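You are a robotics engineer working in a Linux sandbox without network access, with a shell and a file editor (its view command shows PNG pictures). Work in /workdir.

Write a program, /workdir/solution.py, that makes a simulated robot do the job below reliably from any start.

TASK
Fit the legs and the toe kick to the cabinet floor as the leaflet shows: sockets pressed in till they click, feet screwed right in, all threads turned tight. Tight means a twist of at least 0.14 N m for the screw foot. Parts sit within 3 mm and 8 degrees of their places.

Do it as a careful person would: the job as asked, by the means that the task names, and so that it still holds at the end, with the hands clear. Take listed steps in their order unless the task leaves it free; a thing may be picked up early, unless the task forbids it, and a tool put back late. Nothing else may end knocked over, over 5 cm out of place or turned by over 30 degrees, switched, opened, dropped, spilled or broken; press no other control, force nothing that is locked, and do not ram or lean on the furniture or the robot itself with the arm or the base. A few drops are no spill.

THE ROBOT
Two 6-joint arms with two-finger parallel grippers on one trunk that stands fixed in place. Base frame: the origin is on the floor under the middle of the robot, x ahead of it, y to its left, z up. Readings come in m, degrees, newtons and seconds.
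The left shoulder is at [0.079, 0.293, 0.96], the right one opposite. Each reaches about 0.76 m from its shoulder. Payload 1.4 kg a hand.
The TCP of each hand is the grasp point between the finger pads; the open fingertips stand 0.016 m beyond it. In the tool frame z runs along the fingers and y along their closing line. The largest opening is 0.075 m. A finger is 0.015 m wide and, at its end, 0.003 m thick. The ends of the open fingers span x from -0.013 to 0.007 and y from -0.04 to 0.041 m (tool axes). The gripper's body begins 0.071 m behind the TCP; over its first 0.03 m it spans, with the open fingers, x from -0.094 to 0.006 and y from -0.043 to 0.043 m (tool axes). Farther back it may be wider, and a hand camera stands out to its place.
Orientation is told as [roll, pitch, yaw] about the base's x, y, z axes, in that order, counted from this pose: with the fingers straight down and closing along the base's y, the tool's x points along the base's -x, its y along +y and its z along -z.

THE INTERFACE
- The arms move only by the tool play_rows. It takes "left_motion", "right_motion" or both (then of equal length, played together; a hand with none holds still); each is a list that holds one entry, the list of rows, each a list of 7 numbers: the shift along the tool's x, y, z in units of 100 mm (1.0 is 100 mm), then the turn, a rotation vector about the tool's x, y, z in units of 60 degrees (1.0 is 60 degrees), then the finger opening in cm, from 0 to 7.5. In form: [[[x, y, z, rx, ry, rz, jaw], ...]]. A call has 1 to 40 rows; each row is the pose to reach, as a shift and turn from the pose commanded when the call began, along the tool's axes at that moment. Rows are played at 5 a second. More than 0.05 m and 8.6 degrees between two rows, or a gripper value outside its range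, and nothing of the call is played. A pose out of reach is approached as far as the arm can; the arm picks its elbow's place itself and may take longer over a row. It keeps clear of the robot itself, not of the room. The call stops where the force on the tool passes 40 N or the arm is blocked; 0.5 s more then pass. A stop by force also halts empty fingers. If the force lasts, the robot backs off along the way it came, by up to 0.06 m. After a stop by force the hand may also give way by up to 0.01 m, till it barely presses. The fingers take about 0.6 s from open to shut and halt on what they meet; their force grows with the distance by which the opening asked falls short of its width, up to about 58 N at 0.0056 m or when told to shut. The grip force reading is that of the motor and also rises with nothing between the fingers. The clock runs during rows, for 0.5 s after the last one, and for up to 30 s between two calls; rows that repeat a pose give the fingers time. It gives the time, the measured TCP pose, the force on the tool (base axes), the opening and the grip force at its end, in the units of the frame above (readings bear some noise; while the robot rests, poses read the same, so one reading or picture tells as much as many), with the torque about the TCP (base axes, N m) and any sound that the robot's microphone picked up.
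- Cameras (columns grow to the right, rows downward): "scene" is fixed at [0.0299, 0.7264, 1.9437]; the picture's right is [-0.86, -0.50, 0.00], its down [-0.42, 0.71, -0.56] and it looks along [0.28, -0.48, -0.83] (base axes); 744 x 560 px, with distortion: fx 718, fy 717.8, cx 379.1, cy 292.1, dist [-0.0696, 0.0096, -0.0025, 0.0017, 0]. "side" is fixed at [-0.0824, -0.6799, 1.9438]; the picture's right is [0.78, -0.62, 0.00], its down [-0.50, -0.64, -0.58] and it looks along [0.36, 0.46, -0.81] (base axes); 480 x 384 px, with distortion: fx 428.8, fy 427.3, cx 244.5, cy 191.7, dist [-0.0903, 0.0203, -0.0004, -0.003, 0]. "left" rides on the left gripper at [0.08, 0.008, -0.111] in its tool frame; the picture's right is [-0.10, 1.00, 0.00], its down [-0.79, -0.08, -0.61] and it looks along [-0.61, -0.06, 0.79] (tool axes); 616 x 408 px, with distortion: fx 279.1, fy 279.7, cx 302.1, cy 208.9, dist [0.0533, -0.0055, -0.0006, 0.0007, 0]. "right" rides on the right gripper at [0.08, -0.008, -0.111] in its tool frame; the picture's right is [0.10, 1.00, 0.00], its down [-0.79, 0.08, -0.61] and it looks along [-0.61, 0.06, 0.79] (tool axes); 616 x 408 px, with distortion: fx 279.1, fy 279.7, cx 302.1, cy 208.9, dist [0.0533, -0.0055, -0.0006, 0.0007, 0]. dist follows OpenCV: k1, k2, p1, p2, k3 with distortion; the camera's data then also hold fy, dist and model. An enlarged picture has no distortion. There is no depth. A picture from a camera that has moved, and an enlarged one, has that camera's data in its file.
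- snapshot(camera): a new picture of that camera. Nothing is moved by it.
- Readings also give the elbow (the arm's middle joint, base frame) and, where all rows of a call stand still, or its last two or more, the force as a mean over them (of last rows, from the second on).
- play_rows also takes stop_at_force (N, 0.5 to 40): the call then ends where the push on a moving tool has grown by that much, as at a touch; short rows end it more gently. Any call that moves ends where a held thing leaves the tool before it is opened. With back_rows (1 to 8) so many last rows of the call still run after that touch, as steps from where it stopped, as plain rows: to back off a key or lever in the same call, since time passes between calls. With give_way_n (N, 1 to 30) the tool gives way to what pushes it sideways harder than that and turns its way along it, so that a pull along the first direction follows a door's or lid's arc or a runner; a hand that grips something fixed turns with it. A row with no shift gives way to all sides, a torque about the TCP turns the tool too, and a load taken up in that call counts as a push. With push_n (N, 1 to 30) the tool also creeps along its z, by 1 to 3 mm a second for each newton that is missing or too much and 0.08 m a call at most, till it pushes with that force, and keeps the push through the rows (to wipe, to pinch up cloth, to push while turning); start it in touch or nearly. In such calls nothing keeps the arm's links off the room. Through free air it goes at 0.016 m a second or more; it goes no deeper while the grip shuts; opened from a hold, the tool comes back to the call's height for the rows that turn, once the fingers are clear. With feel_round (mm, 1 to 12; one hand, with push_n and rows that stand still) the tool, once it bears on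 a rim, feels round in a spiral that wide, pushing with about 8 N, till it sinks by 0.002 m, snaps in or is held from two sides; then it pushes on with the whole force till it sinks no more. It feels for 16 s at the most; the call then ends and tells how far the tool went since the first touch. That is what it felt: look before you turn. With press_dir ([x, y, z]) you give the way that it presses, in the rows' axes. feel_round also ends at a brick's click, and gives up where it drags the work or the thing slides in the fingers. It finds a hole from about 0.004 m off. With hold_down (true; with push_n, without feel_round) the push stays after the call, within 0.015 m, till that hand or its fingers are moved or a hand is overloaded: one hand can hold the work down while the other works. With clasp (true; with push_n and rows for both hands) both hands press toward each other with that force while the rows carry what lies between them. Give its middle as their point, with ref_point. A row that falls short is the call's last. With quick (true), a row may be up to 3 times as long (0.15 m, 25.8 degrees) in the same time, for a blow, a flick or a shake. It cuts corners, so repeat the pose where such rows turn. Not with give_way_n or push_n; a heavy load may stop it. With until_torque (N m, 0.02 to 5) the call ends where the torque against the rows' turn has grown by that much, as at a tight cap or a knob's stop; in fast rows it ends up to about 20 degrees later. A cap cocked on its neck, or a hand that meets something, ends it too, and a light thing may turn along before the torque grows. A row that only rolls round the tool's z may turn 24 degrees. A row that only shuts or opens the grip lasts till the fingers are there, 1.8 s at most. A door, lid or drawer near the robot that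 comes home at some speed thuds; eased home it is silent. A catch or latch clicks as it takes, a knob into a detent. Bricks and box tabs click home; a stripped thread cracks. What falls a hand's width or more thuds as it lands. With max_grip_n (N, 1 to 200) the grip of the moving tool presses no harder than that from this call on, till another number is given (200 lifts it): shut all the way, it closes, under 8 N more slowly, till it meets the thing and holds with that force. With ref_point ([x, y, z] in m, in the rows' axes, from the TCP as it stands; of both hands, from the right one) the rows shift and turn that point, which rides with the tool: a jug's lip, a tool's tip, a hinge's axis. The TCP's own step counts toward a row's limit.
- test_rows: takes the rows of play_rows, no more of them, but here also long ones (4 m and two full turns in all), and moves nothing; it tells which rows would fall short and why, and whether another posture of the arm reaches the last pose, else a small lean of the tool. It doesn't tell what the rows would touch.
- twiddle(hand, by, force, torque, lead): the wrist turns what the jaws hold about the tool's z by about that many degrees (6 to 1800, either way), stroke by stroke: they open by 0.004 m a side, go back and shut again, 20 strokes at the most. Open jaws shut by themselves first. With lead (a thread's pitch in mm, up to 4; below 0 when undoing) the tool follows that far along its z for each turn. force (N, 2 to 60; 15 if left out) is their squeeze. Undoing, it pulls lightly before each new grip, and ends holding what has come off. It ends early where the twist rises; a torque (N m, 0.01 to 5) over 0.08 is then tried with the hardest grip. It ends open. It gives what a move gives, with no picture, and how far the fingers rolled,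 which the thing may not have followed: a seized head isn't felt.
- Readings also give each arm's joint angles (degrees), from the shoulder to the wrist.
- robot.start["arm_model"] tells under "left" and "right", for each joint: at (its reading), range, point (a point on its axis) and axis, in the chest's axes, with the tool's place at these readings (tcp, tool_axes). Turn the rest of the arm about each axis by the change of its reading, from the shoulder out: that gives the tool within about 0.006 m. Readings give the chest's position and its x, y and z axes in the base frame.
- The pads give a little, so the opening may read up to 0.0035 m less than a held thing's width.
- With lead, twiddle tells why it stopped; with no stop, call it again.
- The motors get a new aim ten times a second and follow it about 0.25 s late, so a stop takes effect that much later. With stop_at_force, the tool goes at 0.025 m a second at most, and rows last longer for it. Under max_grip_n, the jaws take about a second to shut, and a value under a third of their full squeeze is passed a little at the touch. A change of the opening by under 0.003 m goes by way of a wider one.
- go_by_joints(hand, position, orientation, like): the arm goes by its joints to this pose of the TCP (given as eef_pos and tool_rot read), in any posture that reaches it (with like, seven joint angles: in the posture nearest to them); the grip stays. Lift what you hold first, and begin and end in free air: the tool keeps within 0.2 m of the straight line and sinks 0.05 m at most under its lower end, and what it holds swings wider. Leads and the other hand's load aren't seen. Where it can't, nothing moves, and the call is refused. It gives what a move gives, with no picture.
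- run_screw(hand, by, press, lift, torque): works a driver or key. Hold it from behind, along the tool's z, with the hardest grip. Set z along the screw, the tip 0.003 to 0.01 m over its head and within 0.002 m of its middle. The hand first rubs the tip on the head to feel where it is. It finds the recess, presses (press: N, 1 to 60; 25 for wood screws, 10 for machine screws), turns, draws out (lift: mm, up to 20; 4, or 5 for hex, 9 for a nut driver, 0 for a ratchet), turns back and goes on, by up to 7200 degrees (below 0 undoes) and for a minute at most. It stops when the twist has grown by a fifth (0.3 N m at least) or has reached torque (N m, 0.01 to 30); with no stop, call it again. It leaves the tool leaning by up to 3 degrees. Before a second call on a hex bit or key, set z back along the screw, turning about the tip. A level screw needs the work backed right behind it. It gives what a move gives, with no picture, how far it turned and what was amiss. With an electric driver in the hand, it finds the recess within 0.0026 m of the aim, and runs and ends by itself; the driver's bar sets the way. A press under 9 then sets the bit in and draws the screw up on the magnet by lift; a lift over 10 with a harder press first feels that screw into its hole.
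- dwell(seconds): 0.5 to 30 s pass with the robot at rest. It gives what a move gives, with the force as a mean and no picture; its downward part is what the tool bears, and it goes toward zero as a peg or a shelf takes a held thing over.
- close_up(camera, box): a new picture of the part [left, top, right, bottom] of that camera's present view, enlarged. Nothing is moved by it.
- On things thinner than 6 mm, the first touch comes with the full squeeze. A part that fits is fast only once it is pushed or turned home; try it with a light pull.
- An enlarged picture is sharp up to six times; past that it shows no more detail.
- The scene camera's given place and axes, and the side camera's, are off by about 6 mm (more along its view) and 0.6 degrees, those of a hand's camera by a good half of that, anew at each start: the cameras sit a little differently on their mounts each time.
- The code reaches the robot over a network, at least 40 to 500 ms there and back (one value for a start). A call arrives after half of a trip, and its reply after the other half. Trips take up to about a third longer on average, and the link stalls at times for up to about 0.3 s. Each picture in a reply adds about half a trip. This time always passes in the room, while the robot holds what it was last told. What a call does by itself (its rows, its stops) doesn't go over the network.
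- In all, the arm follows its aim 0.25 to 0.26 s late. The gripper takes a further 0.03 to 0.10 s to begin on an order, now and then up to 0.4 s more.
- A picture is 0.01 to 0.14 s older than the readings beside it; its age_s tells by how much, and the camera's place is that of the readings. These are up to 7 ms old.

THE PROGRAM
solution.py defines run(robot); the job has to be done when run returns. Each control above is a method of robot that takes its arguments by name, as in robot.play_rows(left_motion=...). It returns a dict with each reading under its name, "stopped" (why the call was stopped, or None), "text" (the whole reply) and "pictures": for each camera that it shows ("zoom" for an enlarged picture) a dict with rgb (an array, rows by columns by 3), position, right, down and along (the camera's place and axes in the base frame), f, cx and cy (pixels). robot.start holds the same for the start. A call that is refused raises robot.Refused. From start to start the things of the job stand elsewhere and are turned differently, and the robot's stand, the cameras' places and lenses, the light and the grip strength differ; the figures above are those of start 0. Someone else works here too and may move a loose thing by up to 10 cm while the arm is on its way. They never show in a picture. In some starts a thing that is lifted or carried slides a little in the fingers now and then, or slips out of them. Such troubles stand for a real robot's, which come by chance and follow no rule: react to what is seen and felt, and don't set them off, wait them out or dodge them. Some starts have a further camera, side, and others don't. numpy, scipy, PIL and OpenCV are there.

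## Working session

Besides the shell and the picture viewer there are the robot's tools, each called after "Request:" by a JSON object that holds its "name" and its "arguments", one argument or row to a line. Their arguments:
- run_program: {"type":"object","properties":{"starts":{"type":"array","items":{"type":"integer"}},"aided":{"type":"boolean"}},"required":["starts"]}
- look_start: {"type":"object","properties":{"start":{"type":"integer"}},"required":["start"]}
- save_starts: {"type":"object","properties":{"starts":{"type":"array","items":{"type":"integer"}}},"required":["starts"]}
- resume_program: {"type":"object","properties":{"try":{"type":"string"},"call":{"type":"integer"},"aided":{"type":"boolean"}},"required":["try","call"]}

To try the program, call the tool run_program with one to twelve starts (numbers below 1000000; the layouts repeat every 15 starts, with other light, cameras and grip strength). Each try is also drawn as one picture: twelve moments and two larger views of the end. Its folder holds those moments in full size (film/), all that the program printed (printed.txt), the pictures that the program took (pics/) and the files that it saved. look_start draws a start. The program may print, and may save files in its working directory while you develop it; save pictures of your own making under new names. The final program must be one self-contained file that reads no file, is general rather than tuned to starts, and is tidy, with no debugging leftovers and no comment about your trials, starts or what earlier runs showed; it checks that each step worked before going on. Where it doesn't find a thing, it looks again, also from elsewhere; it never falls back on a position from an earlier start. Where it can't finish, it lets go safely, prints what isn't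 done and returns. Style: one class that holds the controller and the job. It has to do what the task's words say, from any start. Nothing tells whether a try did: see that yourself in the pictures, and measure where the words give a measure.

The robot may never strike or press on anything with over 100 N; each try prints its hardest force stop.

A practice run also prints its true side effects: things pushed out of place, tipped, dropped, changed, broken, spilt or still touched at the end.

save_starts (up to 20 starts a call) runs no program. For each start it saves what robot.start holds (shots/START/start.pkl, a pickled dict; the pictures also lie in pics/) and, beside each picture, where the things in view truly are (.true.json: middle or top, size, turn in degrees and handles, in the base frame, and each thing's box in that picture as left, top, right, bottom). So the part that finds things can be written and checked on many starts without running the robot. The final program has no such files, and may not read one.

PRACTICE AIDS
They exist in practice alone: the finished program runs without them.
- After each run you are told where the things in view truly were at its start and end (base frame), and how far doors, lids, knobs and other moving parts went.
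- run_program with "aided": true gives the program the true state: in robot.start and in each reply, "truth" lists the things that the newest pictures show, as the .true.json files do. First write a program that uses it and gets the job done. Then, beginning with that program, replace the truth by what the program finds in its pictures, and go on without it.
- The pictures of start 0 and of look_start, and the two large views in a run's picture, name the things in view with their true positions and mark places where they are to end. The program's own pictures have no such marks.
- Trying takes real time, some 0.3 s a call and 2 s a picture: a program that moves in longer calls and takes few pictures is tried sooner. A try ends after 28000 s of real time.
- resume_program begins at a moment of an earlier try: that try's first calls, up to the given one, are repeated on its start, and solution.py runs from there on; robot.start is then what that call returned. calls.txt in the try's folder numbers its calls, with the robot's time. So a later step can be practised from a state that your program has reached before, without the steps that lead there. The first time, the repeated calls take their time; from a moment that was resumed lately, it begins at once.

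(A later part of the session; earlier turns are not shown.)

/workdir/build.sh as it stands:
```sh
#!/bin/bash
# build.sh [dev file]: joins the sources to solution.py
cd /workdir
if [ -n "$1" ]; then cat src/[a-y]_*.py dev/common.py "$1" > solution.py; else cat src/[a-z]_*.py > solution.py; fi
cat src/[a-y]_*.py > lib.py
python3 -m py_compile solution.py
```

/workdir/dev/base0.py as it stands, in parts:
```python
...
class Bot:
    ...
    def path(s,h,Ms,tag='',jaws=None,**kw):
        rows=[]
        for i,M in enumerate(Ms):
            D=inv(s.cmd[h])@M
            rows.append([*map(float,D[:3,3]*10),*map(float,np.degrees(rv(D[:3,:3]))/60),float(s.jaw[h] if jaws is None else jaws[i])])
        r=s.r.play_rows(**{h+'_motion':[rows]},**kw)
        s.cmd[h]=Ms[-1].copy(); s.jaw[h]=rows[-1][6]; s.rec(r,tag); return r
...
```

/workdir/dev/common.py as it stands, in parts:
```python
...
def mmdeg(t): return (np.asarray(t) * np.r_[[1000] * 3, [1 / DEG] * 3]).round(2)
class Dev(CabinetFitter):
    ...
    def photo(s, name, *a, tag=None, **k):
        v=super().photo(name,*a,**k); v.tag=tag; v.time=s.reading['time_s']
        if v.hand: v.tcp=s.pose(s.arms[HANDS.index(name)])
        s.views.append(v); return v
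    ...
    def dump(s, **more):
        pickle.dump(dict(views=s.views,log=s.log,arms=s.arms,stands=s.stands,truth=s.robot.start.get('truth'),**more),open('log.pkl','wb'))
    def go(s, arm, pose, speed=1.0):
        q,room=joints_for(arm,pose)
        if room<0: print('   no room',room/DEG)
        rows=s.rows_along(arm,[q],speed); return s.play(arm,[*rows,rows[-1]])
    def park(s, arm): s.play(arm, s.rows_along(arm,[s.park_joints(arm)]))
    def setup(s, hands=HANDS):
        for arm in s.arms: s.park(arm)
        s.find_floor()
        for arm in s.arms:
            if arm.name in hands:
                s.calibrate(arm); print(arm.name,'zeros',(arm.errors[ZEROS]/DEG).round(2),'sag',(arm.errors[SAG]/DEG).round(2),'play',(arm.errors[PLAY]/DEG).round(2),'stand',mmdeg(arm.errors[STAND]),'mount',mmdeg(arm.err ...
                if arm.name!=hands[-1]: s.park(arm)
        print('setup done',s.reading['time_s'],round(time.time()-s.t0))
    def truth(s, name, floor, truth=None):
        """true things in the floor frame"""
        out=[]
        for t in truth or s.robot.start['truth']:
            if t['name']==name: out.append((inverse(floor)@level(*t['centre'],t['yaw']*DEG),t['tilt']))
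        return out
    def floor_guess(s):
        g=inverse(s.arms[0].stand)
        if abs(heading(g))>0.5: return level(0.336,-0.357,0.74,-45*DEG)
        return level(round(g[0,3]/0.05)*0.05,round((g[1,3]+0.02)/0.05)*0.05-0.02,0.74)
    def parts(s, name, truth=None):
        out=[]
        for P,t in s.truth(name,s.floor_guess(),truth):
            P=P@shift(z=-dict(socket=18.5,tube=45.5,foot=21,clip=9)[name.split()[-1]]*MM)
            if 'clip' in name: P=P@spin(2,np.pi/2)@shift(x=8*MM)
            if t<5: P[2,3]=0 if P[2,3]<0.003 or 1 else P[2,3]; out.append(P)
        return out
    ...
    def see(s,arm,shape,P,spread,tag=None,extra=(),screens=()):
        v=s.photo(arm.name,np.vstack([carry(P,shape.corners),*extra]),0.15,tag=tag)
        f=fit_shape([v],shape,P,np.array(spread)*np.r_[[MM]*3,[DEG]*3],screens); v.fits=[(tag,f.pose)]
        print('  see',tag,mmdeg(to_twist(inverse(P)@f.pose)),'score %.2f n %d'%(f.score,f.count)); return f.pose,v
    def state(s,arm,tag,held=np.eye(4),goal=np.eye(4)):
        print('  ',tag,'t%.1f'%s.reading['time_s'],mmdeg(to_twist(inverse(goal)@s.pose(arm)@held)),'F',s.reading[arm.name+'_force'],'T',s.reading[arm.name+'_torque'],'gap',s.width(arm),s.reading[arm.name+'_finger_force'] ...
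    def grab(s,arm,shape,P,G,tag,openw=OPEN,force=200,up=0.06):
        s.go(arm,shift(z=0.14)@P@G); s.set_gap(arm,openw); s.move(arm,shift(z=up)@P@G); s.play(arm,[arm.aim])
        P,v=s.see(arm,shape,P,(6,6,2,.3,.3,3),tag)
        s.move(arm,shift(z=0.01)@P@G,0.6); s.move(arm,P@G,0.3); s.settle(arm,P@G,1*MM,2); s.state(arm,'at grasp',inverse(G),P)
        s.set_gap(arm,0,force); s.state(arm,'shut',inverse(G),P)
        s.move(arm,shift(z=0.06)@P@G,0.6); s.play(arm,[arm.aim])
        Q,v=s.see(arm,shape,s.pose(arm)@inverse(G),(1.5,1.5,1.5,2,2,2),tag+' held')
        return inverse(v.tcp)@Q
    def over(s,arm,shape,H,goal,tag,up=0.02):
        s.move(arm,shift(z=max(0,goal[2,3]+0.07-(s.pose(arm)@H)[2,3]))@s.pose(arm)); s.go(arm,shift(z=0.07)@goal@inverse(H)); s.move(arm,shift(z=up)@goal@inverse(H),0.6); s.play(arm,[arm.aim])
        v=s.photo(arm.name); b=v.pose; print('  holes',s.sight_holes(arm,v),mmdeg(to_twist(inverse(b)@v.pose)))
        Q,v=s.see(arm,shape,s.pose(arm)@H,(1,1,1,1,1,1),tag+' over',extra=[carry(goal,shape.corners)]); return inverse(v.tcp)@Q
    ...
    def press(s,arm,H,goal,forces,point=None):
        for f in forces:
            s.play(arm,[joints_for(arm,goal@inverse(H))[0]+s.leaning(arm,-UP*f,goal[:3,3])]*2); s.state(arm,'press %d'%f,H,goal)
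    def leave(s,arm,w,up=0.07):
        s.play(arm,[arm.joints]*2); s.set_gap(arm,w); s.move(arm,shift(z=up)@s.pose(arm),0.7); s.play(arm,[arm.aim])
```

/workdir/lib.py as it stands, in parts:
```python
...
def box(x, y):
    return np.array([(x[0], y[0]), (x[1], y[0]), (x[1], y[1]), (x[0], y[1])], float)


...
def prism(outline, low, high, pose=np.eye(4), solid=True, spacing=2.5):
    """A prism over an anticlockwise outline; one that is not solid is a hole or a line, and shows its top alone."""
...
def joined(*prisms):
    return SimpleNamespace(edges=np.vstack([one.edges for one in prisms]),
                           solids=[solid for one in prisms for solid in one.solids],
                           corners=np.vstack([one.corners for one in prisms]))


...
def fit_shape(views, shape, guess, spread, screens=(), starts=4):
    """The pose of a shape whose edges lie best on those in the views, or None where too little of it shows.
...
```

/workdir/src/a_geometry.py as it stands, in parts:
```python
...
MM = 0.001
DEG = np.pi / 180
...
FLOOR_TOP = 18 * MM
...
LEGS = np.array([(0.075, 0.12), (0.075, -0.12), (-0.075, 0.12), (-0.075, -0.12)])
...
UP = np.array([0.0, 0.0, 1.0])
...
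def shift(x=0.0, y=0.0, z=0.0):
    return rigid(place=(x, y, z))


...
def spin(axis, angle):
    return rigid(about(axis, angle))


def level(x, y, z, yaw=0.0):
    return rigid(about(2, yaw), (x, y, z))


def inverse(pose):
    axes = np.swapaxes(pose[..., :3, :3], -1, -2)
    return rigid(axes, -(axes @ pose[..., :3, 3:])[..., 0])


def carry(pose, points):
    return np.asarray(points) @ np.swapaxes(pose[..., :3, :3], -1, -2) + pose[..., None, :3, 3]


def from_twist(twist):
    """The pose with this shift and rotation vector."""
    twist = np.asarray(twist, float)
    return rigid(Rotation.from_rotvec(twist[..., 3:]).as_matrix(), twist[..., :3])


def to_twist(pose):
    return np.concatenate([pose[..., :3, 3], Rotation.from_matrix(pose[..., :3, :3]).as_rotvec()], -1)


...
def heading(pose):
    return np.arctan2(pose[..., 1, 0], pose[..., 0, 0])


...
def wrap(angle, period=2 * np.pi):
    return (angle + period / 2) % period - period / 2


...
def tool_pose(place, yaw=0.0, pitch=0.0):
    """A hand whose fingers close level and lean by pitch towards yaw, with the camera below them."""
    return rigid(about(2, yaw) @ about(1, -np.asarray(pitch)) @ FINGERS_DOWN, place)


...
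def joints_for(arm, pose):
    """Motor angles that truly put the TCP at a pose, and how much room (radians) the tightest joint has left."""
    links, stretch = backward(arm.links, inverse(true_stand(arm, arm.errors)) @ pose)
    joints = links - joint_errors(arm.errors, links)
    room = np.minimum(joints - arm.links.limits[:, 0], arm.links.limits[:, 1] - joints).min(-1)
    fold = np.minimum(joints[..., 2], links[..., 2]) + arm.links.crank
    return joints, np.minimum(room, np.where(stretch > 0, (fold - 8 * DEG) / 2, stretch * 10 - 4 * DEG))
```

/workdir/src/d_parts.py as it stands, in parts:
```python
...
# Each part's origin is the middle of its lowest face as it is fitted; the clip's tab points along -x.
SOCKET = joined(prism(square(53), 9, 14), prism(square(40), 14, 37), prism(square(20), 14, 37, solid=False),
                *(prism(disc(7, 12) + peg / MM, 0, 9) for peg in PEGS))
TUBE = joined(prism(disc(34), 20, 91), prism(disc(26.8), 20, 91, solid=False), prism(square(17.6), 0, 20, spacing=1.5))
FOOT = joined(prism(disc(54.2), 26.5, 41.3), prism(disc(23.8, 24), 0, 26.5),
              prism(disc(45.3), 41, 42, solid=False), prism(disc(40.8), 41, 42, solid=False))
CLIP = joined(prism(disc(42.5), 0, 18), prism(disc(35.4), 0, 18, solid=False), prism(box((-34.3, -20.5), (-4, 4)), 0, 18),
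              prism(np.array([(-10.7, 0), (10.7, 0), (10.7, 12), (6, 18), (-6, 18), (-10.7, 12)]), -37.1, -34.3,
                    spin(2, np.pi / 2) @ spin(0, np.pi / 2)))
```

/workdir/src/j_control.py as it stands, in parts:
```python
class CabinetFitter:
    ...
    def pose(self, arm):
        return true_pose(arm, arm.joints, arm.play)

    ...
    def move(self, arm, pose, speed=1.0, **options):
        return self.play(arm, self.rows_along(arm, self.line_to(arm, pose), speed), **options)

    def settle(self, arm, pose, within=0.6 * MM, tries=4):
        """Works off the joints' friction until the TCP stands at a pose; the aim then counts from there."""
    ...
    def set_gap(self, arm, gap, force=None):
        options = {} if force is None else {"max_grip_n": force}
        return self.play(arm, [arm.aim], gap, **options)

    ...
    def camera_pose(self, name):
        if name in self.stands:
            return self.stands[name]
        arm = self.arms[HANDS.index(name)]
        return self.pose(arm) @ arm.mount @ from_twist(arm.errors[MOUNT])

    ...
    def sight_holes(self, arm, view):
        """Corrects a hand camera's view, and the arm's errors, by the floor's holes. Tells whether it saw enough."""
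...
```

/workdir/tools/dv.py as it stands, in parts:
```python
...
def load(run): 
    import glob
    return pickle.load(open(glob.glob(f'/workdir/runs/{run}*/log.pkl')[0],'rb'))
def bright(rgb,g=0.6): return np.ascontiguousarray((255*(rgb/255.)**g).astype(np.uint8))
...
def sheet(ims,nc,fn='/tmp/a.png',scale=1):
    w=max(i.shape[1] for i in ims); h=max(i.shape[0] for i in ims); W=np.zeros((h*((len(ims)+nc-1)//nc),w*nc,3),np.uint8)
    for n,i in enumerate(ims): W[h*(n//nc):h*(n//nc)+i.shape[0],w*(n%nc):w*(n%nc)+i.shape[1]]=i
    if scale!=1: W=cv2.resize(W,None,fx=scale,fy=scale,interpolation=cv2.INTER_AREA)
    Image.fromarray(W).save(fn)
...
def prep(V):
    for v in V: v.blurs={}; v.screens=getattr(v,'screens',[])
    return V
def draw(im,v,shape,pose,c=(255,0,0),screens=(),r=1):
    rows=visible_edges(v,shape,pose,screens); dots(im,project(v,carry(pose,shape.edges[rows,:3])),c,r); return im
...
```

View /tmp/a.png

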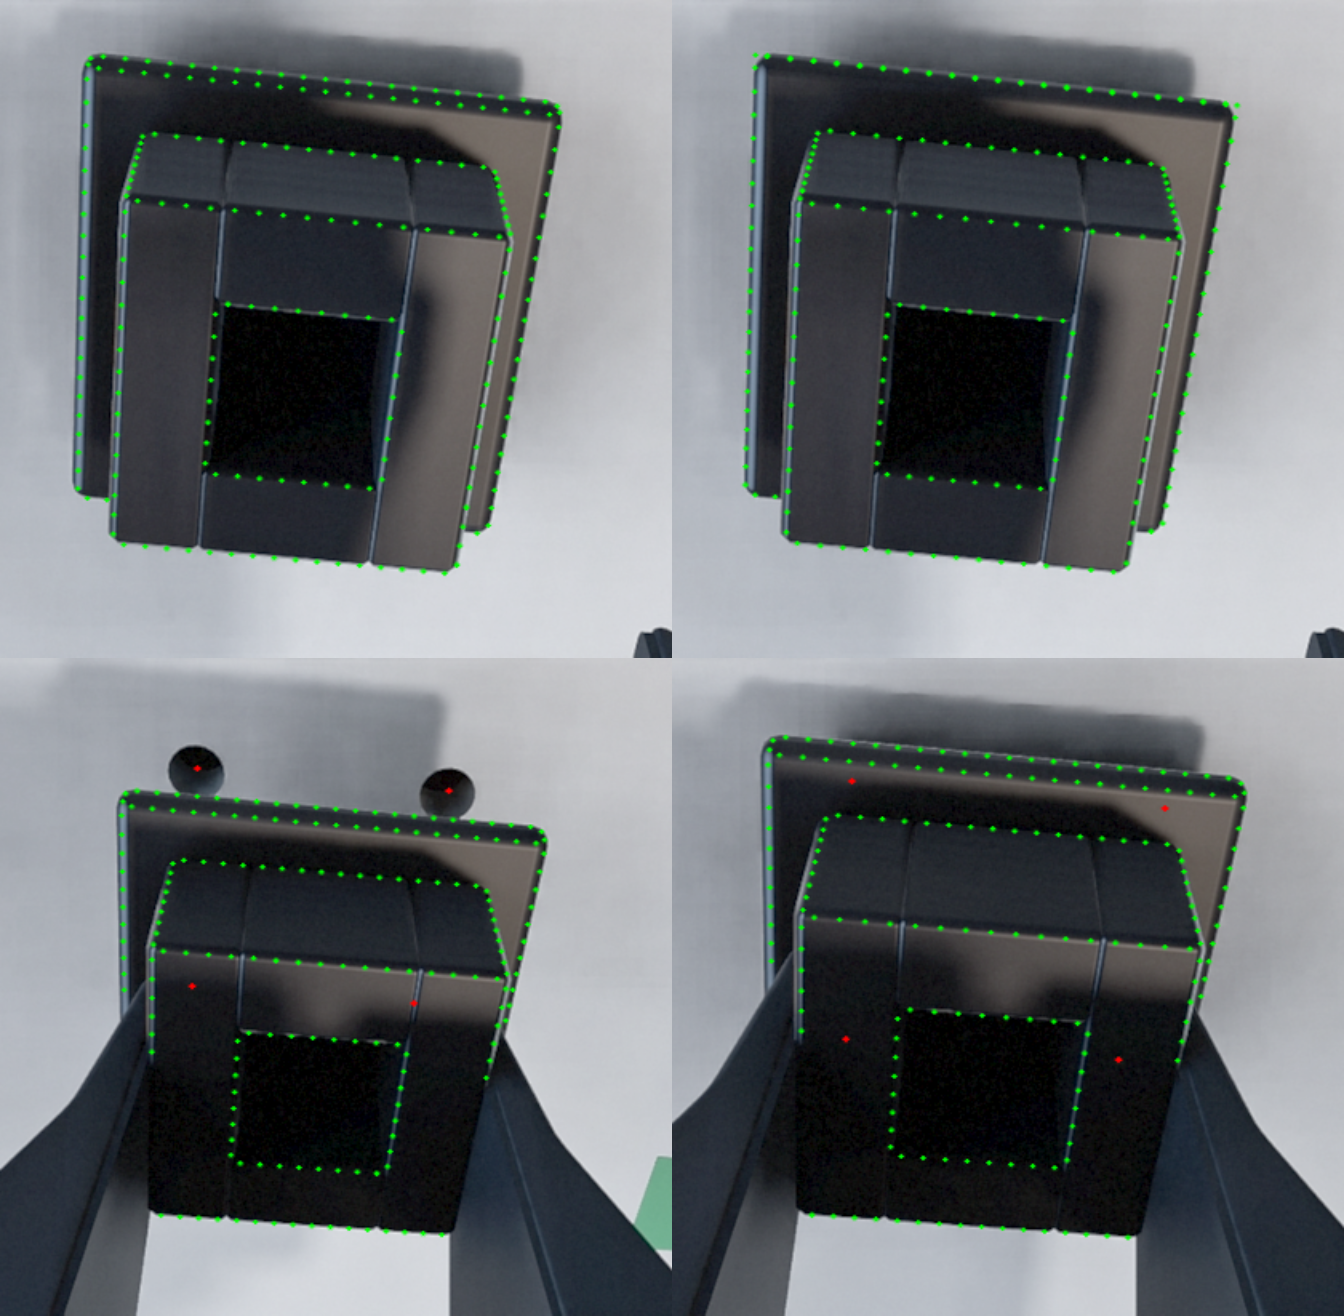

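```bash
cd /workdir && sed -i 's/prism(square(53), 9, 14), prism(square(40), 14, 37), prism(square(20), 14, 37, solid=False)/prism(square(53.2), 10, 13.5), prism(square(39.5), 13.5, 37), prism(square(19.8), 14, 37, solid=False)/; s/peg \/ MM, 0, 9)/peg \/ MM, 0, 10)/' src/d_parts.py && cat >> src/d_parts.py <<'EOF'
# The toe kick's origin is the middle of its back's lower edge; its channels face +x.
KICK = joined(prism(box((-16, 0), (-180, 180)), 0, 100, spacing=6),
              *(prism(box((0, 8), (y - 15, y + 15)), 0, 45) for y in (-120, 120)))
EOF
cat >> dev/common.py <<'EOF'
    def seek(s,arm,H,goal,sink,radius=1.0,force=3,n=12,first=(6,0)):
        """touch beside the hole for the depth, then tap where the hole most likely is"""
        corr=np.zeros(6); U=np.r_[[MM]*3,[DEG]*3]
        def tap(off,lift=0.008):
            nonlocal corr
            a,b=s.tap(arm,H,goal,off,corr,force,lift); print('  tap',(off*1000).round(1),a[:3],b, s.reading[arm.name+'_force'])
            corr=corr+0.6*(joints_for(arm,goal@shift(*off,0.002)@inverse(H))[0]-joints_for(arm,goal@from_twist(a*U)@inverse(H))[0]); return b
        if first is not None:
            b=tap(np.array(first)*MM); P=s.pose(arm)@H; ray=P[:3,3]+UP*0.025-s.camera_pose(arm.name)[:3,3]
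            H=inverse(s.pose(arm))@shift(*(ray/ray[2]*-b[2]*MM))@P
        g=np.stack(np.meshgrid(*[np.arange(-5,5.01,0.25)]*2),-1); p=np.exp(-0.5*(g**2).sum(-1)/1.0)+0.02*np.exp(-0.5*(g**2).sum(-1)/6)
        for k in range(n):
            off=g.reshape(-1,2)[ndimage.gaussian_filter(p,radius/0.25*0.8).argmax()]
            b=tap(off*MM)
            if b[2]<-sink: return H,True
            p*=1-0.9/(1+np.exp((np.linalg.norm(g-b[:2],axis=-1)-radius)/0.2))
        return H,False
    def best_yaw(s,arm,P,G,period,more=()):
        c=[P@spin(2,k*period) for k in range(int(round(2*np.pi/period)))]
        return min(c,key=lambda Q:abs(wrap(heading(Q@G@spin(1,np.pi))-s.az(arm,P[:3,3]))))
EOF
cat > dev/e5.py <<'EOF'
def chain(s):
    s.setup(); L,R=s.arms; arm=R; leg=LEGS[3]
    P=sorted([P for P in s.parts('leg socket') if P[1,3]<0],key=lambda P:-P[1,3])[0]
    G=tool_pose([0,0,34*MM],0,0); P=s.best_yaw(arm,P,G,np.pi/2)
    H=s.grab(arm,SOCKET,P,G,'socket'); goal=level(*leg,FLOOR_TOP,0)
    H=s.over(arm,SOCKET,H,goal,'socket'); H,ok=s.seek(arm,H,goal,0.9)
    if not ok: return
    c=s.pose(arm)@H; s.press(arm,H,level(*c[:2,3],FLOOR_TOP-0.006),(3,6,9,12,16,20,25,30)); print(s.reading['text'][-300:])
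    s.leave(arm,0.06); v=s.photo(arm.name); s.sight_holes(arm,v)
    S,v=s.see(arm,SOCKET,shift(z=-0.009)@goal,(2,2,3,1,1,1),'socket left'); s.park(R)
    arm=L; P=min(s.parts('leg tube'),key=lambda P:abs(P[0,3]-0.14)+abs(P[1,3]-0.22)); G=tool_pose([0,0,72*MM],0,25*DEG)
    P=s.best_yaw(arm,P,G,np.pi/2); H=s.grab(arm,TUBE,P,G,'tube')
    goal=s.best_yaw(arm,level(*leg,FLOOR_TOP+0.028),G,np.pi/2)
    H=s.over(arm,TUBE,H,goal,'tube'); H,ok=s.seek(arm,H,goal,1.0,first=(0,6))
    if not ok: return
    c=s.pose(arm)@H; s.press(arm,H,level(*c[:2,3],goal[2,3]-0.01,heading(goal)),(1,3)); s.press(arm,H,level(*c[:2,3],goal[2,3]-0.02,heading(goal)),(3,6,9,12,16,20,25))
    s.leave(arm,0.06); v=s.photo(arm.name); s.sight_holes(arm,v)
    T,v=s.see(arm,TUBE,shift(z=-0.02)@goal,(1,1,3,1,1,1),'tube left',screens=[(SOCKET,S)]); s.park(L)
    arm=R; P=min(s.parts('toe kick clip'),key=lambda P:P[0,3]); G=tool_pose([0,0,19*MM],wrap(s.az(arm,P[:3,3])-heading(P)),10*DEG); print('clip grasp yaw',heading(G@spin(1,np.pi))/DEG)
    G=tool_pose([0,0,19*MM],np.round(heading(G@spin(1,np.pi))/np.pi)*np.pi,10*DEG)
    H=s.grab(arm,CLIP,P,G,'clip'); goal=level(*leg,FLOOR_TOP+0.028+0.071)
    H=s.over(arm,CLIP,H,goal,'clip'); H,ok=s.seek(arm,H,goal,1.0,first=(0,6))
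    if ok:
        for z in (10,20,35,50,65,71): s.press(arm,H,shift(z=-z*MM)@goal,(2,))
        s.press(arm,H,shift(z=-z*MM)@goal,(5,8)); s.leave(arm,0.06,0.12); s.see(arm,CLIP,shift(z=-0.071)@goal,(1,1,3,1,1,3),'clip left',screens=[(TUBE,T)])
    else: return
    P=min(s.parts('screw foot'),key=lambda P:abs(P[0,3]-0.03)); G=tool_pose([0,0,41*MM],0,0); P=level(*P[:3,3],s.az(arm,P[:3,3]))
    H=s.grab(arm,FOOT,P,G,'foot'); goal=level(*leg,FLOOR_TOP+0.028+0.071,s.az(arm,leg))
    H=s.over(arm,FOOT,H,goal,'foot'); H,ok=s.seek(arm,H,goal,1.0,first=(0,6))
    if not ok: return
    s.press(arm,H,shift(z=-0.008)@goal,(2,4)); s.press(arm,H,shift(z=-0.015)@goal,(2,4))
    s.photo(arm.name,carry(goal,FOOT.corners),tag='foot in')
def kick(s):
    s.setup(); L,R=s.arms; arm=R
    P=s.truth('toe kick',s.floor_guess())[0][0]@spin(2,np.pi/2)@shift(4*MM,0,-50*MM); print('kick',mmdeg(to_twist(P)))
    C=[]
    for side,pitch,tilt in itertools.product((1,-1),range(-50,51,5),range(0,41,2)):
        if pitch<-30: continue
        G=shift(-8*MM,0,88*MM)@spin(1,-tilt*DEG)@tool_pose([0,0,0],side*np.pi/2,pitch*DEG)
        if min(joints_for(arm,shift(z=z)@P@G)[1] for z in (0,0.03))>1*DEG: C.append((tilt+abs(pitch)*0.2,side,pitch,tilt,G))
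    C.sort(key=lambda c:c[0]); print([c[1:4] for c in C[:8]]); G=C[0][4]
    az=s.az(arm,P[:3,3]); look=tool_pose([P[0,3]-0.10*np.cos(az),P[1,3]-0.10*np.sin(az),0.19],az,45*DEG); s.go(arm,look)
    v=s.photo(arm.name,tag='kick wide'); f=fit_shape([v],KICK,P,np.array([4*MM,4*MM,2*MM,.3*DEG,.3*DEG,1*DEG])); print(f.score,mmdeg(to_twist(inverse(P)@f.pose))); v.fits=[('kick',f.pose)]; P=f.pose
    s.go(arm,P@G@shift(z=-0.06)); s.set_gap(arm,0.05); s.move(arm,P@G,0.4); s.settle(arm,P@G,1.5*MM,2); s.state(arm,'at',inverse(G),P)
    def shots(tag):
        for n in s.stands: s.photo(n,carry(P,KICK.corners),tag=tag)
        print(tag,[(t['centre'],t['yaw'],t['tilt']) for t in s.reading['truth'] if t['name']=='toe kick'])
    s.set_gap(arm,0,10); s.state(arm,'shut10',inverse(G),P); shots('shut')
    for z in (10,20,35): s.move(arm,shift(-z*0.2*MM,0,z*MM)@P@G,0.3); s.state(arm,'lift',inverse(G),P)
    shots('lifted'); s.set_gap(arm,0,200); s.state(arm,'shut',inverse(G),P); s.move(arm,shift(-0.05,0,0.07)@P@G,0.4); shots('hard'); s.photo(arm.name,tag='held')
    G0=shift(-8*MM,0,88*MM)@tool_pose([0,0,0],C[0][1]*np.pi/2,C[0][2]*DEG)
    Q=level(-0.115,-0.02,0.07); s.go(arm,Q@G0,0.5); s.state(arm,'front',inverse(G0),Q); s.photo(arm.name,tag='held'); P=Q; shots('front')
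    for place,yaw,pitch in (((-0.02,0.17,0.13),-130,20),((-0.01,0.15,0.09),-150,25),((-0.04,0.2,0.07),-100,35)):
        g=tool_pose(place,yaw*DEG,pitch*DEG)
        if joints_for(L,g)[1]<0: print('no',place); continue
        s.go(L,shift(z=0.1)@g); s.go(L,g); s.photo('left',tag='back'); v=s.photo('left',carry(Q,np.array(list(itertools.product((0,.01),(.09,.15),(-.01,.06))))),tag='channel'); v.fits=[('kick',Q)]; s.go(L,shift(z=0.1)@g)
def run(robot):
    s=Dev(robot)
    try: (chain if [t for t in robot.start['truth'] if t['name']=='toe kick'][0]['centre'][0]<0.55 else kick)(s)
    finally: s.dump()
EOF
./build.sh dev/e5.py
```

```text
(no output)
```

Request:
{"name": "run_program", "arguments": {
  "starts": [10,4],
  "aided": true
}}

```text
start 10: the program ran to its end; ended at 228 s after 177 calls; force stops 0; side effects: legs foot2 is still touched; picture: runs/010_start10/film.png
truly, at the start (base frame, m): leg tube middle [0.351, 0.421, 0.785], turned 176.0 degrees; leg tube middle [0.467, 0.415, 0.785], turned 122.0 degrees; leg tube middle [0.492, 0.197, 0.785], turned 89.0 degrees; leg tube middle [0.552, 0.202, 0.785], turned 56.0 degrees; toe kick clip middle [0.515, -0.288, 0.749], turned -140.0 degrees; toe kick clip middle [0.612, -0.203, 0.749], turned -40.0 degrees; toe kick middle [0.534, -0.036, 0.796], turned -94.0 degrees; leg socket middle [0.235, -0.253, 0.758], turned -120.0 degrees; screw foot middle [0.198, -0.467, 0.761], turned 79.0 degrees; leg socket middle [0.233, 0.237, 0.758], turned 149.0 degrees; screw foot middle [0.386, -0.463, 0.761], turned -74.0 degrees; leg socket middle [0.228, -0.382, 0.758], turned 31.0 degrees; screw foot middle [0.542, -0.443, 0.761], turned 176.0 degrees; leg socket middle [0.227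, 0.388, 0.758], turned 96.0 degrees; screw foot middle [0.667, -0.319, 0.761], turned -72.0 degrees; holder block middle [0.375, -0.33, 0.752], turned -90.0 degrees
truly, at the end (base frame, m): leg tube middle [0.351, 0.421, 0.785], turned 176.0 degrees; leg tube middle [0.467, 0.415, 0.785], turned 122.0 degrees; leg tube middle [0.273, -0.14, 0.81], turned 0.0 degrees; leg tube middle [0.552, 0.202, 0.785], turned 56.0 degrees; toe kick clip middle [0.264, -0.14, 0.795], turned -90.0 degrees; toe kick clip middle [0.612, -0.203, 0.749], turned -40.0 degrees; toe kick middle [0.534, -0.036, 0.796], turned -94.0 degrees; leg socket middle [0.273, -0.14, 0.767], turned -90.0 degrees; screw foot middle [0.198, -0.467, 0.761], turned 79.0 degrees; leg socket middle [0.233, 0.237, 0.758], turned 149.0 degrees; screw foot middle [0.272, -0.14, 0.872], turned -13.0 degrees; leg socket middle [0.228, -0.382, 0.758], turned 31.0 degrees; screw foot middle [0.542, -0.443, 0.761], turned 176.0 degrees; leg socket middle [0.227, 0.388, 0.758], turned 96.0 degrees; screw foot middle [0.667, -0.319, 0.761], turned -72.0 degrees; cabinet floor middle [0.333, -0.02, 0.749], turned -90.0 degrees
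.1, -0.5, 1.1] T [0.08, 0.01, 0.0] gap 0.0406 57.6
  see clip held [-0.35  0.02  1.63 -0.08 -0.59 -0.37] score 0.84 n 151
  holes True [ 0.5  -0.66 -0.29  0.    0.06  0.  ]
  see clip over [-0.06 -0.07  0.07  0.29  0.   -0.22] score 0.83 n 151
  tap [0. 6.] [1.29 5.24 4.07] [ 0.29  4.17 -0.82 -0.22 -0.08  0.06] [0.3, -0.9, 4.4]
  tap [0. 0.] [-2.32  0.52  2.23] [-3.77 -1.34 -8.09 -0.54  0.31  0.06] [0.3, 0.8, -0.3]
   press 2 t182.1 [-2.16 -0.56 -1.19 -0.53  0.32 -0.04] F [0.0, -0.4, 0.0] T [0.02, 0.02, -0.01] gap 0.0406 57.6
   press 2 t183.2 [-1.92 -0.31 -1.5  -0.33  0.02 -0.05] F [0.0, -0.4, 0.5] T [-0.02, 0.03, 0.0] gap 0.0406 57.0
   press 2 t184.3 [-1.18 -0.51 -0.81 -0.34 -0.07 -0.01] F [-2.1, 0.3, 1.5] T [-0.04, 0.06, -0.08] gap 0.0406 57.8
   press 2 t185.5 [-1.11 -0.38  1.46 -0.44  0.14 -0.11] F [-1.1, 0.4, -0.1] T [0.0, 0.04, -0.01] gap 0.0406 58.4
   press 2 t186.6 [-1.35 -0.55  1.23 -0.36  0.04 -0.01] F [-0.5, 0.0, 2.3] T [-0.08, 0.04, 0.04] gap 0.0406 58.1
   press 2 t187.7 [-0.86 -0.51  1.13 -0.45  0.15 -0.11] F [-0.2, 0.0, 2.4] T [0.01, -0.06, -0.04] gap 0.0406 58.0
   press 5 t188.9 [-0.92 -0.57  0.92 -0.45  0.15 -0.03] F [-0.2, 0.7, 4.5] T [0.01, -0.08, -0.02] gap 0.0406 57.5
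   press 8 t190.0 [-0.92 -0.7   0.63 -0.45  0.15 -0.05] F [0.7, 1.6, 9.6] T [0.01, -0.2, -0.01] gap 0.0406 58.4
  see clip left [-0.38  0.72  2.39 -0.01 -0.29 -0.15] score 0.84 n 122
  see foot [ 4.26  2.55 -1.44 -0.02  0.11  0.08] score 0.90 n 184
   at grasp t205.2 [ 0.92 -0.28  0.09  0.04 -0.14 -0.35] F [-1.0, 0.7, 1.0] T [-0.03, 0.0, 0.03] gap 0.0746 0.1
   shut t206.8 [ 0.43 -0.32 -0.71  0.04 -0.14 -0.33] F [-0.4, -0.2, 1.1] T [0.03, 0.02, 0.04] gap 0.0518 57.8
  see foot held [-0.51  0.46  1.69  0.87  0.43  0.26] score 0.90 n 173
  holes True [-0.28  0.41  0.35  0.02  0.31 -0.03]
  see foot over [ 0.04 -0.    0.21 -0.08 -0.24 -0.01] score 0.88 n 172
  tap [0. 6.] [-1.14  5.14  4.11] [-0.12  5.46 -2.9   0.1  -0.18 -0.31] [-0.3, 0.6, 5.1]
  tap [0. 0.] [0.62 2.16 2.88] [-0.47  0.64 -4.95  0.09  0.15  0.28] [0.7, 1.1, 2.8]
   press 2 t224.0 [-0.58  0.3   3.26  0.   -0.05  0.19] F [2.9, 2.6, 4.9] T [-0.03, 0.1, 0.0] gap 0.0518 57.8
   press 4 t225.1 [-0.55  0.52  2.95  0.09 -0.05  0.29] F [1.2, 1.4, 6.3] T [-0.02, 0.07, -0.02] gap 0.0518 57.8
   press 2 t226.3 [-0.55  0.52  9.75  0.09 -0.05  0.29] F [1.7, 1.4, 10.0] T [-0.03, 0.02, -0.03] gap 0.0518 57.5
   press 4 t227.4 [-0.51  0.8   9.55  0.18 -0.05  0.29] F [1.7, 1.1, 12.3] T [-0.05, 0.09, 0.04] gap 0.0518 58.2

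start 4: the program ran to its end; ended at 85 s after 69 calls; force stops 0; side effects: legs kick is still touched; picture: runs/010_start4/film.png
truly, at the start (base frame, m): leg tube middle [0.441, 0.36, 0.785], turned 9.0 degrees; leg tube middle [0.716, 0.162, 0.785], turned 109.0 degrees; leg tube middle [0.447, 0.419, 0.785], turned -121.0 degrees; leg tube middle [0.528, 0.142, 0.785], turned 176.0 degrees; toe kick clip middle [0.747, -0.292, 0.749], turned -91.0 degrees; toe kick clip middle [0.529, -0.516, 0.749], turned 88.0 degrees; toe kick middle [0.679, -0.07, 0.796], turned -90.0 degrees; leg socket middle [0.362, -0.318, 0.758], turned 90.0 degrees; screw foot middle [0.413, -0.398, 0.76], turned -91.0 degrees; leg socket middle [0.357, 0.168, 0.758], turned -116.0 degrees; screw foot middle [0.686, -0.377, 0.761], turned -28.0 degrees; leg socket middle [0.404, -0.513, 0.758], turned 151.0 degrees; screw foot middle [0.622, -0.526, 0.761], turned -90.0 degrees; leg socket middle [0.356, 0.267, 0.758], turned -176.0 degrees; screw foot middle [0.352, -0.401, 0.761], turned -168.0 degrees; holder block middle [0.525, 0.24, 0.752], turned -90.0 degrees
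truly, at the end (base frame, m): leg tube middle [0.441, 0.36, 0.785], turned 9.0 degrees; leg tube middle [0.716, 0.162, 0.785], turned 109.0 degrees; leg tube middle [0.447, 0.419, 0.785], turned -121.0 degrees; leg tube middle [0.528, 0.142, 0.785], turned 176.0 degrees; toe kick clip middle [0.747, -0.292, 0.749], turned -91.0 degrees; toe kick clip middle [0.529, -0.516, 0.749], turned 88.0 degrees; toe kick middle [0.373, -0.1, 0.837], turned -90.0 degrees; leg socket middle [0.362, -0.318, 0.758], turned 90.0 degrees; screw foot middle [0.413, -0.398, 0.76], turned -91.0 degrees; leg socket middle [0.357, 0.168, 0.758], turned -116.0 degrees; screw foot middle [0.686, -0.377, 0.761], turned -28.0 degrees; leg socket middle [0.404, -0.513, 0.758], turned 151.0 degrees; screw foot middle [0.622, -0.526, 0.761], turned -90.0 degrees; leg socket middle [0.356, 0.267, 0.758], turned -176.0 degrees; screw foot middle [0.352, -0.401, 0.761], turned -168.0 degrees; cabinet floor middle [0.483, -0.07, 0.749], turned -90.0 degrees
left zeros [-0.01 -0.09  0.18 -0.76 -0.14 -1.4 ] sag [-0.    0.16  0.2   0.52  0.16  0.  ] play [-0.13 -0.01 -0.02 -0.02  0.02 -0.02] stand [-7.64  2.27 -1.11  0.69 -0.38 -0.03] mount [-2.47  1.76 -1.27  0.19 -0.26 -0.11]
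right zeros [-0.03 -0.02  0.18  1.21  0.22 -1.39] sag [-0.    0.2   0.08  0.52 -0.01  0.  ] play [-0.09 -0.03 -0.06 -0.02  0.01 -0.04] stand [-0.25  5.02 -0.61 -0.65 -0.35 -0.11] mount [ 0.77 -1.71 -3.08  0.02  0.14  0.07]
setup done 47.4 79
kick [183.   0.   6.   0.   0.   0.]
[(-1, -20, 26), (-1, -10, 28), (-1, 0, 30), (-1, -25, 26), (-1, -15, 28), (-1, -5, 30), (-1, -30, 26), (-1, -20, 28)]
0.8506216375393911 [ 5.06 -1.38 -0.21 -0.14 -0.38  0.22]
   at t58.1 [ 0.43  0.58  1.63  0.2  -0.04 -0.19] F [1.3, -0.1, 0.2] T [0.0, 0.03, 0.03] gap 0.0499 0.0
   shut10 t60.4 [-1.78  0.61  1.17  0.19  0.27 -0.02] F [1.1, -0.3, 2.3] T [-0.04, 0.14, -0.05] gap 0.0275 9.3
shut [([0.681, -0.07, 0.796], -89.0, 2)]
   lift t62.3 [-12.35  -0.28   4.08   0.24   2.16   0.11] F [-0.5, 0.6, 0.1] T [-0.08, 0.27, -0.02] gap 0.0227 6.3
   lift t63.5 [-15.53  -0.65   5.63   0.18   2.62   0.16] F [3.5, 0.1, 0.2] T [-0.06, 0.16, -0.02] gap 0.0218 8.1
   lift t65.4 [-28.8   -3.19   9.15  -0.83   4.74   0.07] F [-13.3, -3.3, -3.0] T [0.06, 0.0, -0.03] gap 0.0179 5.3
lifted [([0.67, -0.071, 0.801], -89.0, 16)]
   shut t66.8 [-28.91  -4.12  11.09  -0.94   4.89   0.06] F [8.5, 1.7, -3.2] T [0.04, 0.27, 0.0] gap 0.0158 56.3
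hard [([0.633, -0.08, 0.827], -90.0, 20)]
   front t72.4 [ -6.66 -13.65 -15.79  -2.66   1.7   -0.09] F [1.2, 0.5, -3.5] T [-0.05, -0.02, 0.0] gap 0.0158 56.2
front [([0.373, -0.1, 0.837], -90.0, 3)]
   no room -24.252060680984016
   no room -24.252060680984016
no (-0.01, 0.15, 0.09)
```

```bash
cd /workdir; sed -n '3,62p' runs/010_start10/printed.txt | cut -c1-170 | grep -v "^right\|^chest\|^left"; python3 -c "
import sys; sys.path.insert(0,'tools')
from dv import *
V=prep(load('010_start4')['views']); ims=[]
for v in V[18:]:
    im=bright(v.rgb,0.8); print(v.tag,v.name,end='; ')
    for t,P in getattr(v,'fits',[])[:v.tag=='kick wide']: draw(im,v,KICK,P,(0,255,0))
    ims.append(cv2.resize(im,(480,int(480*im.shape[0]/im.shape[1])),interpolation=cv2.INTER_AREA))
sheet(ims,4)
"
```

```text
setup done 54.0 83
  see socket [3.18 1.06 0.05 0.05 0.13 0.58] score 0.86 n 219
   at grasp t65.6 [-0.3  -0.16 -0.19  0.05  0.07 -0.05] F [-4.0, -1.5, 1.7] T [0.01, -0.04, 0.01] gap 0.0749 0.1
   shut t67.4 [ 0.47  0.22 -0.2  -0.11  0.06 -0.07] F [0.6, -0.5, 0.2] T [0.06, 0.04, 0.01] gap 0.0397 57.8
  see socket held [-0.37  0.29  0.32  0.35 -0.16 -0.02] score 0.84 n 177
  holes True [0.71 0.32 0.51 0.04 0.02 0.08]
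  see socket over [ 0.03  0.   -0.24 -0.35  0.12  0.02] score 0.73 n 177
  tap [6. 0.] [6.87 0.74 3.84] [ 6.73  0.54 -1.01  0.02 -0.2   0.1 ] [0.3, -0.8, 6.9]
  tap [0. 0.] [ 0.66 -1.6   1.95] [ 1.01 -1.07 -2.48  0.29 -0.15 -0.09] [-1.1, -0.5, 5.6]
   press 3 t83.0 [-0.   -0.18  3.28  0.3  -0.06  0.06] F [-2.0, 0.8, 4.6] T [-0.09, 0.0, 0.0] gap 0.0397 57.7
   press 6 t84.2 [ 0.09 -0.25  2.63  0.31 -0.14  0.06] F [0.4, -0.2, 7.3] T [-0.04, -0.01, 0.0] gap 0.0397 58.0
   press 9 t85.3 [ 0.13 -0.18  1.45  0.32 -0.23 -0.02] F [-1.4, -0.5, 8.4] T [0.04, -0.02, 0.0] gap 0.0397 58.2
   press 12 t86.4 [ 0.08 -0.44  0.86  0.25 -0.22 -0.02] F [-0.5, 0.0, 12.0] T [-0.02, -0.04, 0.03] gap 0.0397 58.1
   press 16 t87.6 [ 0.1  -0.52 -0.54  0.34 -0.32  0.04] F [-0.8, 0.5, 14.1] T [-0.05, 0.01, 0.01] gap 0.0397 58.2
   !! 88.7 None {'heard': 'snap'}
   press 20 t88.7 [ 0.31 -0.64 -3.64  0.25 -0.21  0.08] F [0.2, 1.2, 17.3] T [-0.25, 0.16, 0.06] gap 0.0397 58.0
   press 25 t89.8 [ 0.36 -0.73 -3.85  0.18 -0.2   0.05] F [-1.2, 0.6, 19.7] T [-0.14, 0.17, 0.04] gap 0.0397 57.6
   press 30 t91.0 [ 0.46 -0.82 -4.26  0.08 -0.19 -0.02] F [-0.2, 0.5, 25.6] T [-0.23, 0.26, 0.06] gap 0.0397 57.8
ger_force: 57.8
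  see socket left [ 0.9   0.16 -0.76  0.22  0.36  0.09] score 0.83 n 219
  see tube [ 3.31  1.53 -0.19  0.43 -0.13  0.2 ] score 0.87 n 170
   at grasp t110.5 [ 1.67  0.46 -0.47  0.41 -0.17  0.15] F [-5.0, 2.3, 0.4] T [-0.06, -0.05, -0.04] gap 0.0749 0.0
   shut t112.1 [ 4.03  0.3   0.88  0.32 -0.57  0.1 ] F [0.7, 0.4, 0.0] T [-0.02, 0.0, 0.04] gap 0.032 58.1
  see tube held [-4.38 -0.24  0.19 -0.28  0.38 -0.49] score 0.89 n 150
  holes False [0. 0. 0. 0. 0. 0.]
  see tube over [-0.14  0.18 -0.15  0.14  0.18  0.03] score 0.92 n 150
  tap [0. 6.] [-1.76  2.35  4.59] [-2.02  0.87 -0.51 -0.37  0.43  0.03] [-2.6, 3.6, 4.8]
  tap [0. 0.] [-1.53  0.18  1.39] [-2.59 -0.03  0.11 -0.36  0.23  0.04] [0.0, 0.6, 6.1]
  tap [0. 0.] [-1.17  0.64  1.17] [-0.07 -0.35 -8.49 -0.45 -0.07 -0.27] [0.7, -2.0, 1.6]
   press 1 t132.4 [ 0.95 -1.44  0.41 -0.53 -0.27 -0.21] F [-0.1, -0.5, 0.2] T [0.0, 0.04, 0.02] gap 0.032 58.3
   press 3 t133.5 [ 0.47 -0.98 -6.11 -0.35  0.04 -0.22] F [0.3, -0.2, 0.6] T [-0.05, -0.02, 0.01] gap 0.032 58.0
   press 3 t134.6 [ 0.35 -0.76 -0.51 -0.35  0.04 -0.23] F [0.3, -1.1, 4.4] T [-0.02, -0.06, -0.02] gap 0.032 58.3
   press 6 t135.8 [-0.11 -0.86 -1.01 -0.26  0.04 -0.17] F [0.8, -1.4, 7.4] T [0.01, 0.0, 0.0] gap 0.032 58.0
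   press 9 t136.9 [-0.32 -1.56 -1.41 -0.26  0.14 -0.18] F [0.7, -0.4, 9.8] T [0.04, 0.0, -0.05] gap 0.032 58.0
   press 12 t138.0 [-0.73 -1.21 -1.75 -0.25  0.3  -0.18] F [0.0, 0.4, 11.4] T [-0.05, -0.03, -0.01] gap 0.032 58.5
   press 16 t139.2 [-1.95 -1.19 -2.4  -0.18  0.24 -0.16] F [0.8, -1.9, 15.7] T [0.21, 0.01, -0.02] gap 0.032 58.3
   press 20 t140.3 [-3.59 -1.85 -3.17 -0.26  0.51 -0.19] F [0.5, -2.2, 19.1] T [0.15, 0.02, -0.01] gap 0.032 57.7
   press 25 t141.4 [-6.56 -3.04 -6.04 -0.54  0.99 -0.22] F [-0.5, 0.7, 22.7] T [0.2, -0.08, 0.01] gap 0.032 57.9
  see tube left [ 1.2  -1.47  0.12 -0.07  0.68  0.1 ] score 0.85 n 144
clip grasp yaw 50.007555973245935
  see clip [ 3.1   2.42  2.41 -0.01 -0.14  0.22] score 0.85 n 161
   at grasp t163.5 [-0.82 -2.2  -3.26 -0.14  0.2   0.05] F [-1.5, 0.7, 0.1] T [0.04, -0.02, -0.01] gap 0.0746 0.0
   shut t165.4 [ 1.09 -1.95 -1.54 -0.23 -0.29  0.04] F [-0.1, -0.5, 1.1] T [0.08, 0.01, 0.0] gap 0.0406 57.6
  see clip held [-0.35  0.02  1.63 -0.08 -0.59 -0.37] score 0.84 n 151
  holes True [ 0.5  -0.66 -0.29  0.    0.06  0.  ]
  see clip over [-0.06 -0.07  0.07  0.29  0.   -0.22] score 0.83 n 151
  tap [0. 6.] [1.29 5.24 4.07] [ 0.29  4.17 -0.82 -0.22 -0.08  0.06] [0.3, -0.9, 4.4]
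  tap [0. 0.] [-2.32  0.52  2.23] [-3.77 -1.34 -8.09 -0.54  0.31  0.06] [0.3, 0.8, -0.3]
   press 2 t182.1 [-2.16 -0.56 -1.19 -0.53  0.32 -0.04] F [0.0, -0.4, 0.0] T [0.02, 0.02, -0.01] gap 0.0406 57.6
   press 2 t183.2 [-1.92 -0.31 -1.5  -0.33  0.02 -0.05] F [0.0, -0.4, 0.5] T [-0.02, 0.03, 0.0] gap 0.0406 57.0
   press 2 t184.3 [-1.18 -0.51 -0.81 -0.34 -0.07 -0.01] F [-2.1, 0.3, 1.5] T [-0.04, 0.06, -0.08] gap 0.0406 57.8
   press 2 t185.5 [-1.11 -0.38  1.46 -0.44  0.14 -0.11] F [-1.1, 0.4, -0.1] T [0.0, 0.04, -0.01] gap 0.0406 58.4
   press 2 t186.6 [-1.35 -0.55  1.23 -0.36  0.04 -0.01] F [-0.5, 0.0, 2.3] T [-0.08, 0.04, 0.04] gap 0.0406 58.1
   press 2 t187.7 [-0.86 -0.51  1.13 -0.45  0.15 -0.11] F [-0.2, 0.0, 2.4] T [0.01, -0.06, -0.04] gap 0.0406 58.0
   press 5 t188.9 [-0.92 -0.57  0.92 -0.45  0.15 -0.03] F [-0.2, 0.7, 4.5] T [0.01, -0.08, -0.02] gap 0.0406 57.5
kick wide right; shut scene; shut side; lifted scene; lifted side; hard scene; hard side; held right; held right; front scene; front side; back left; channel left; back left; channel left; 
```

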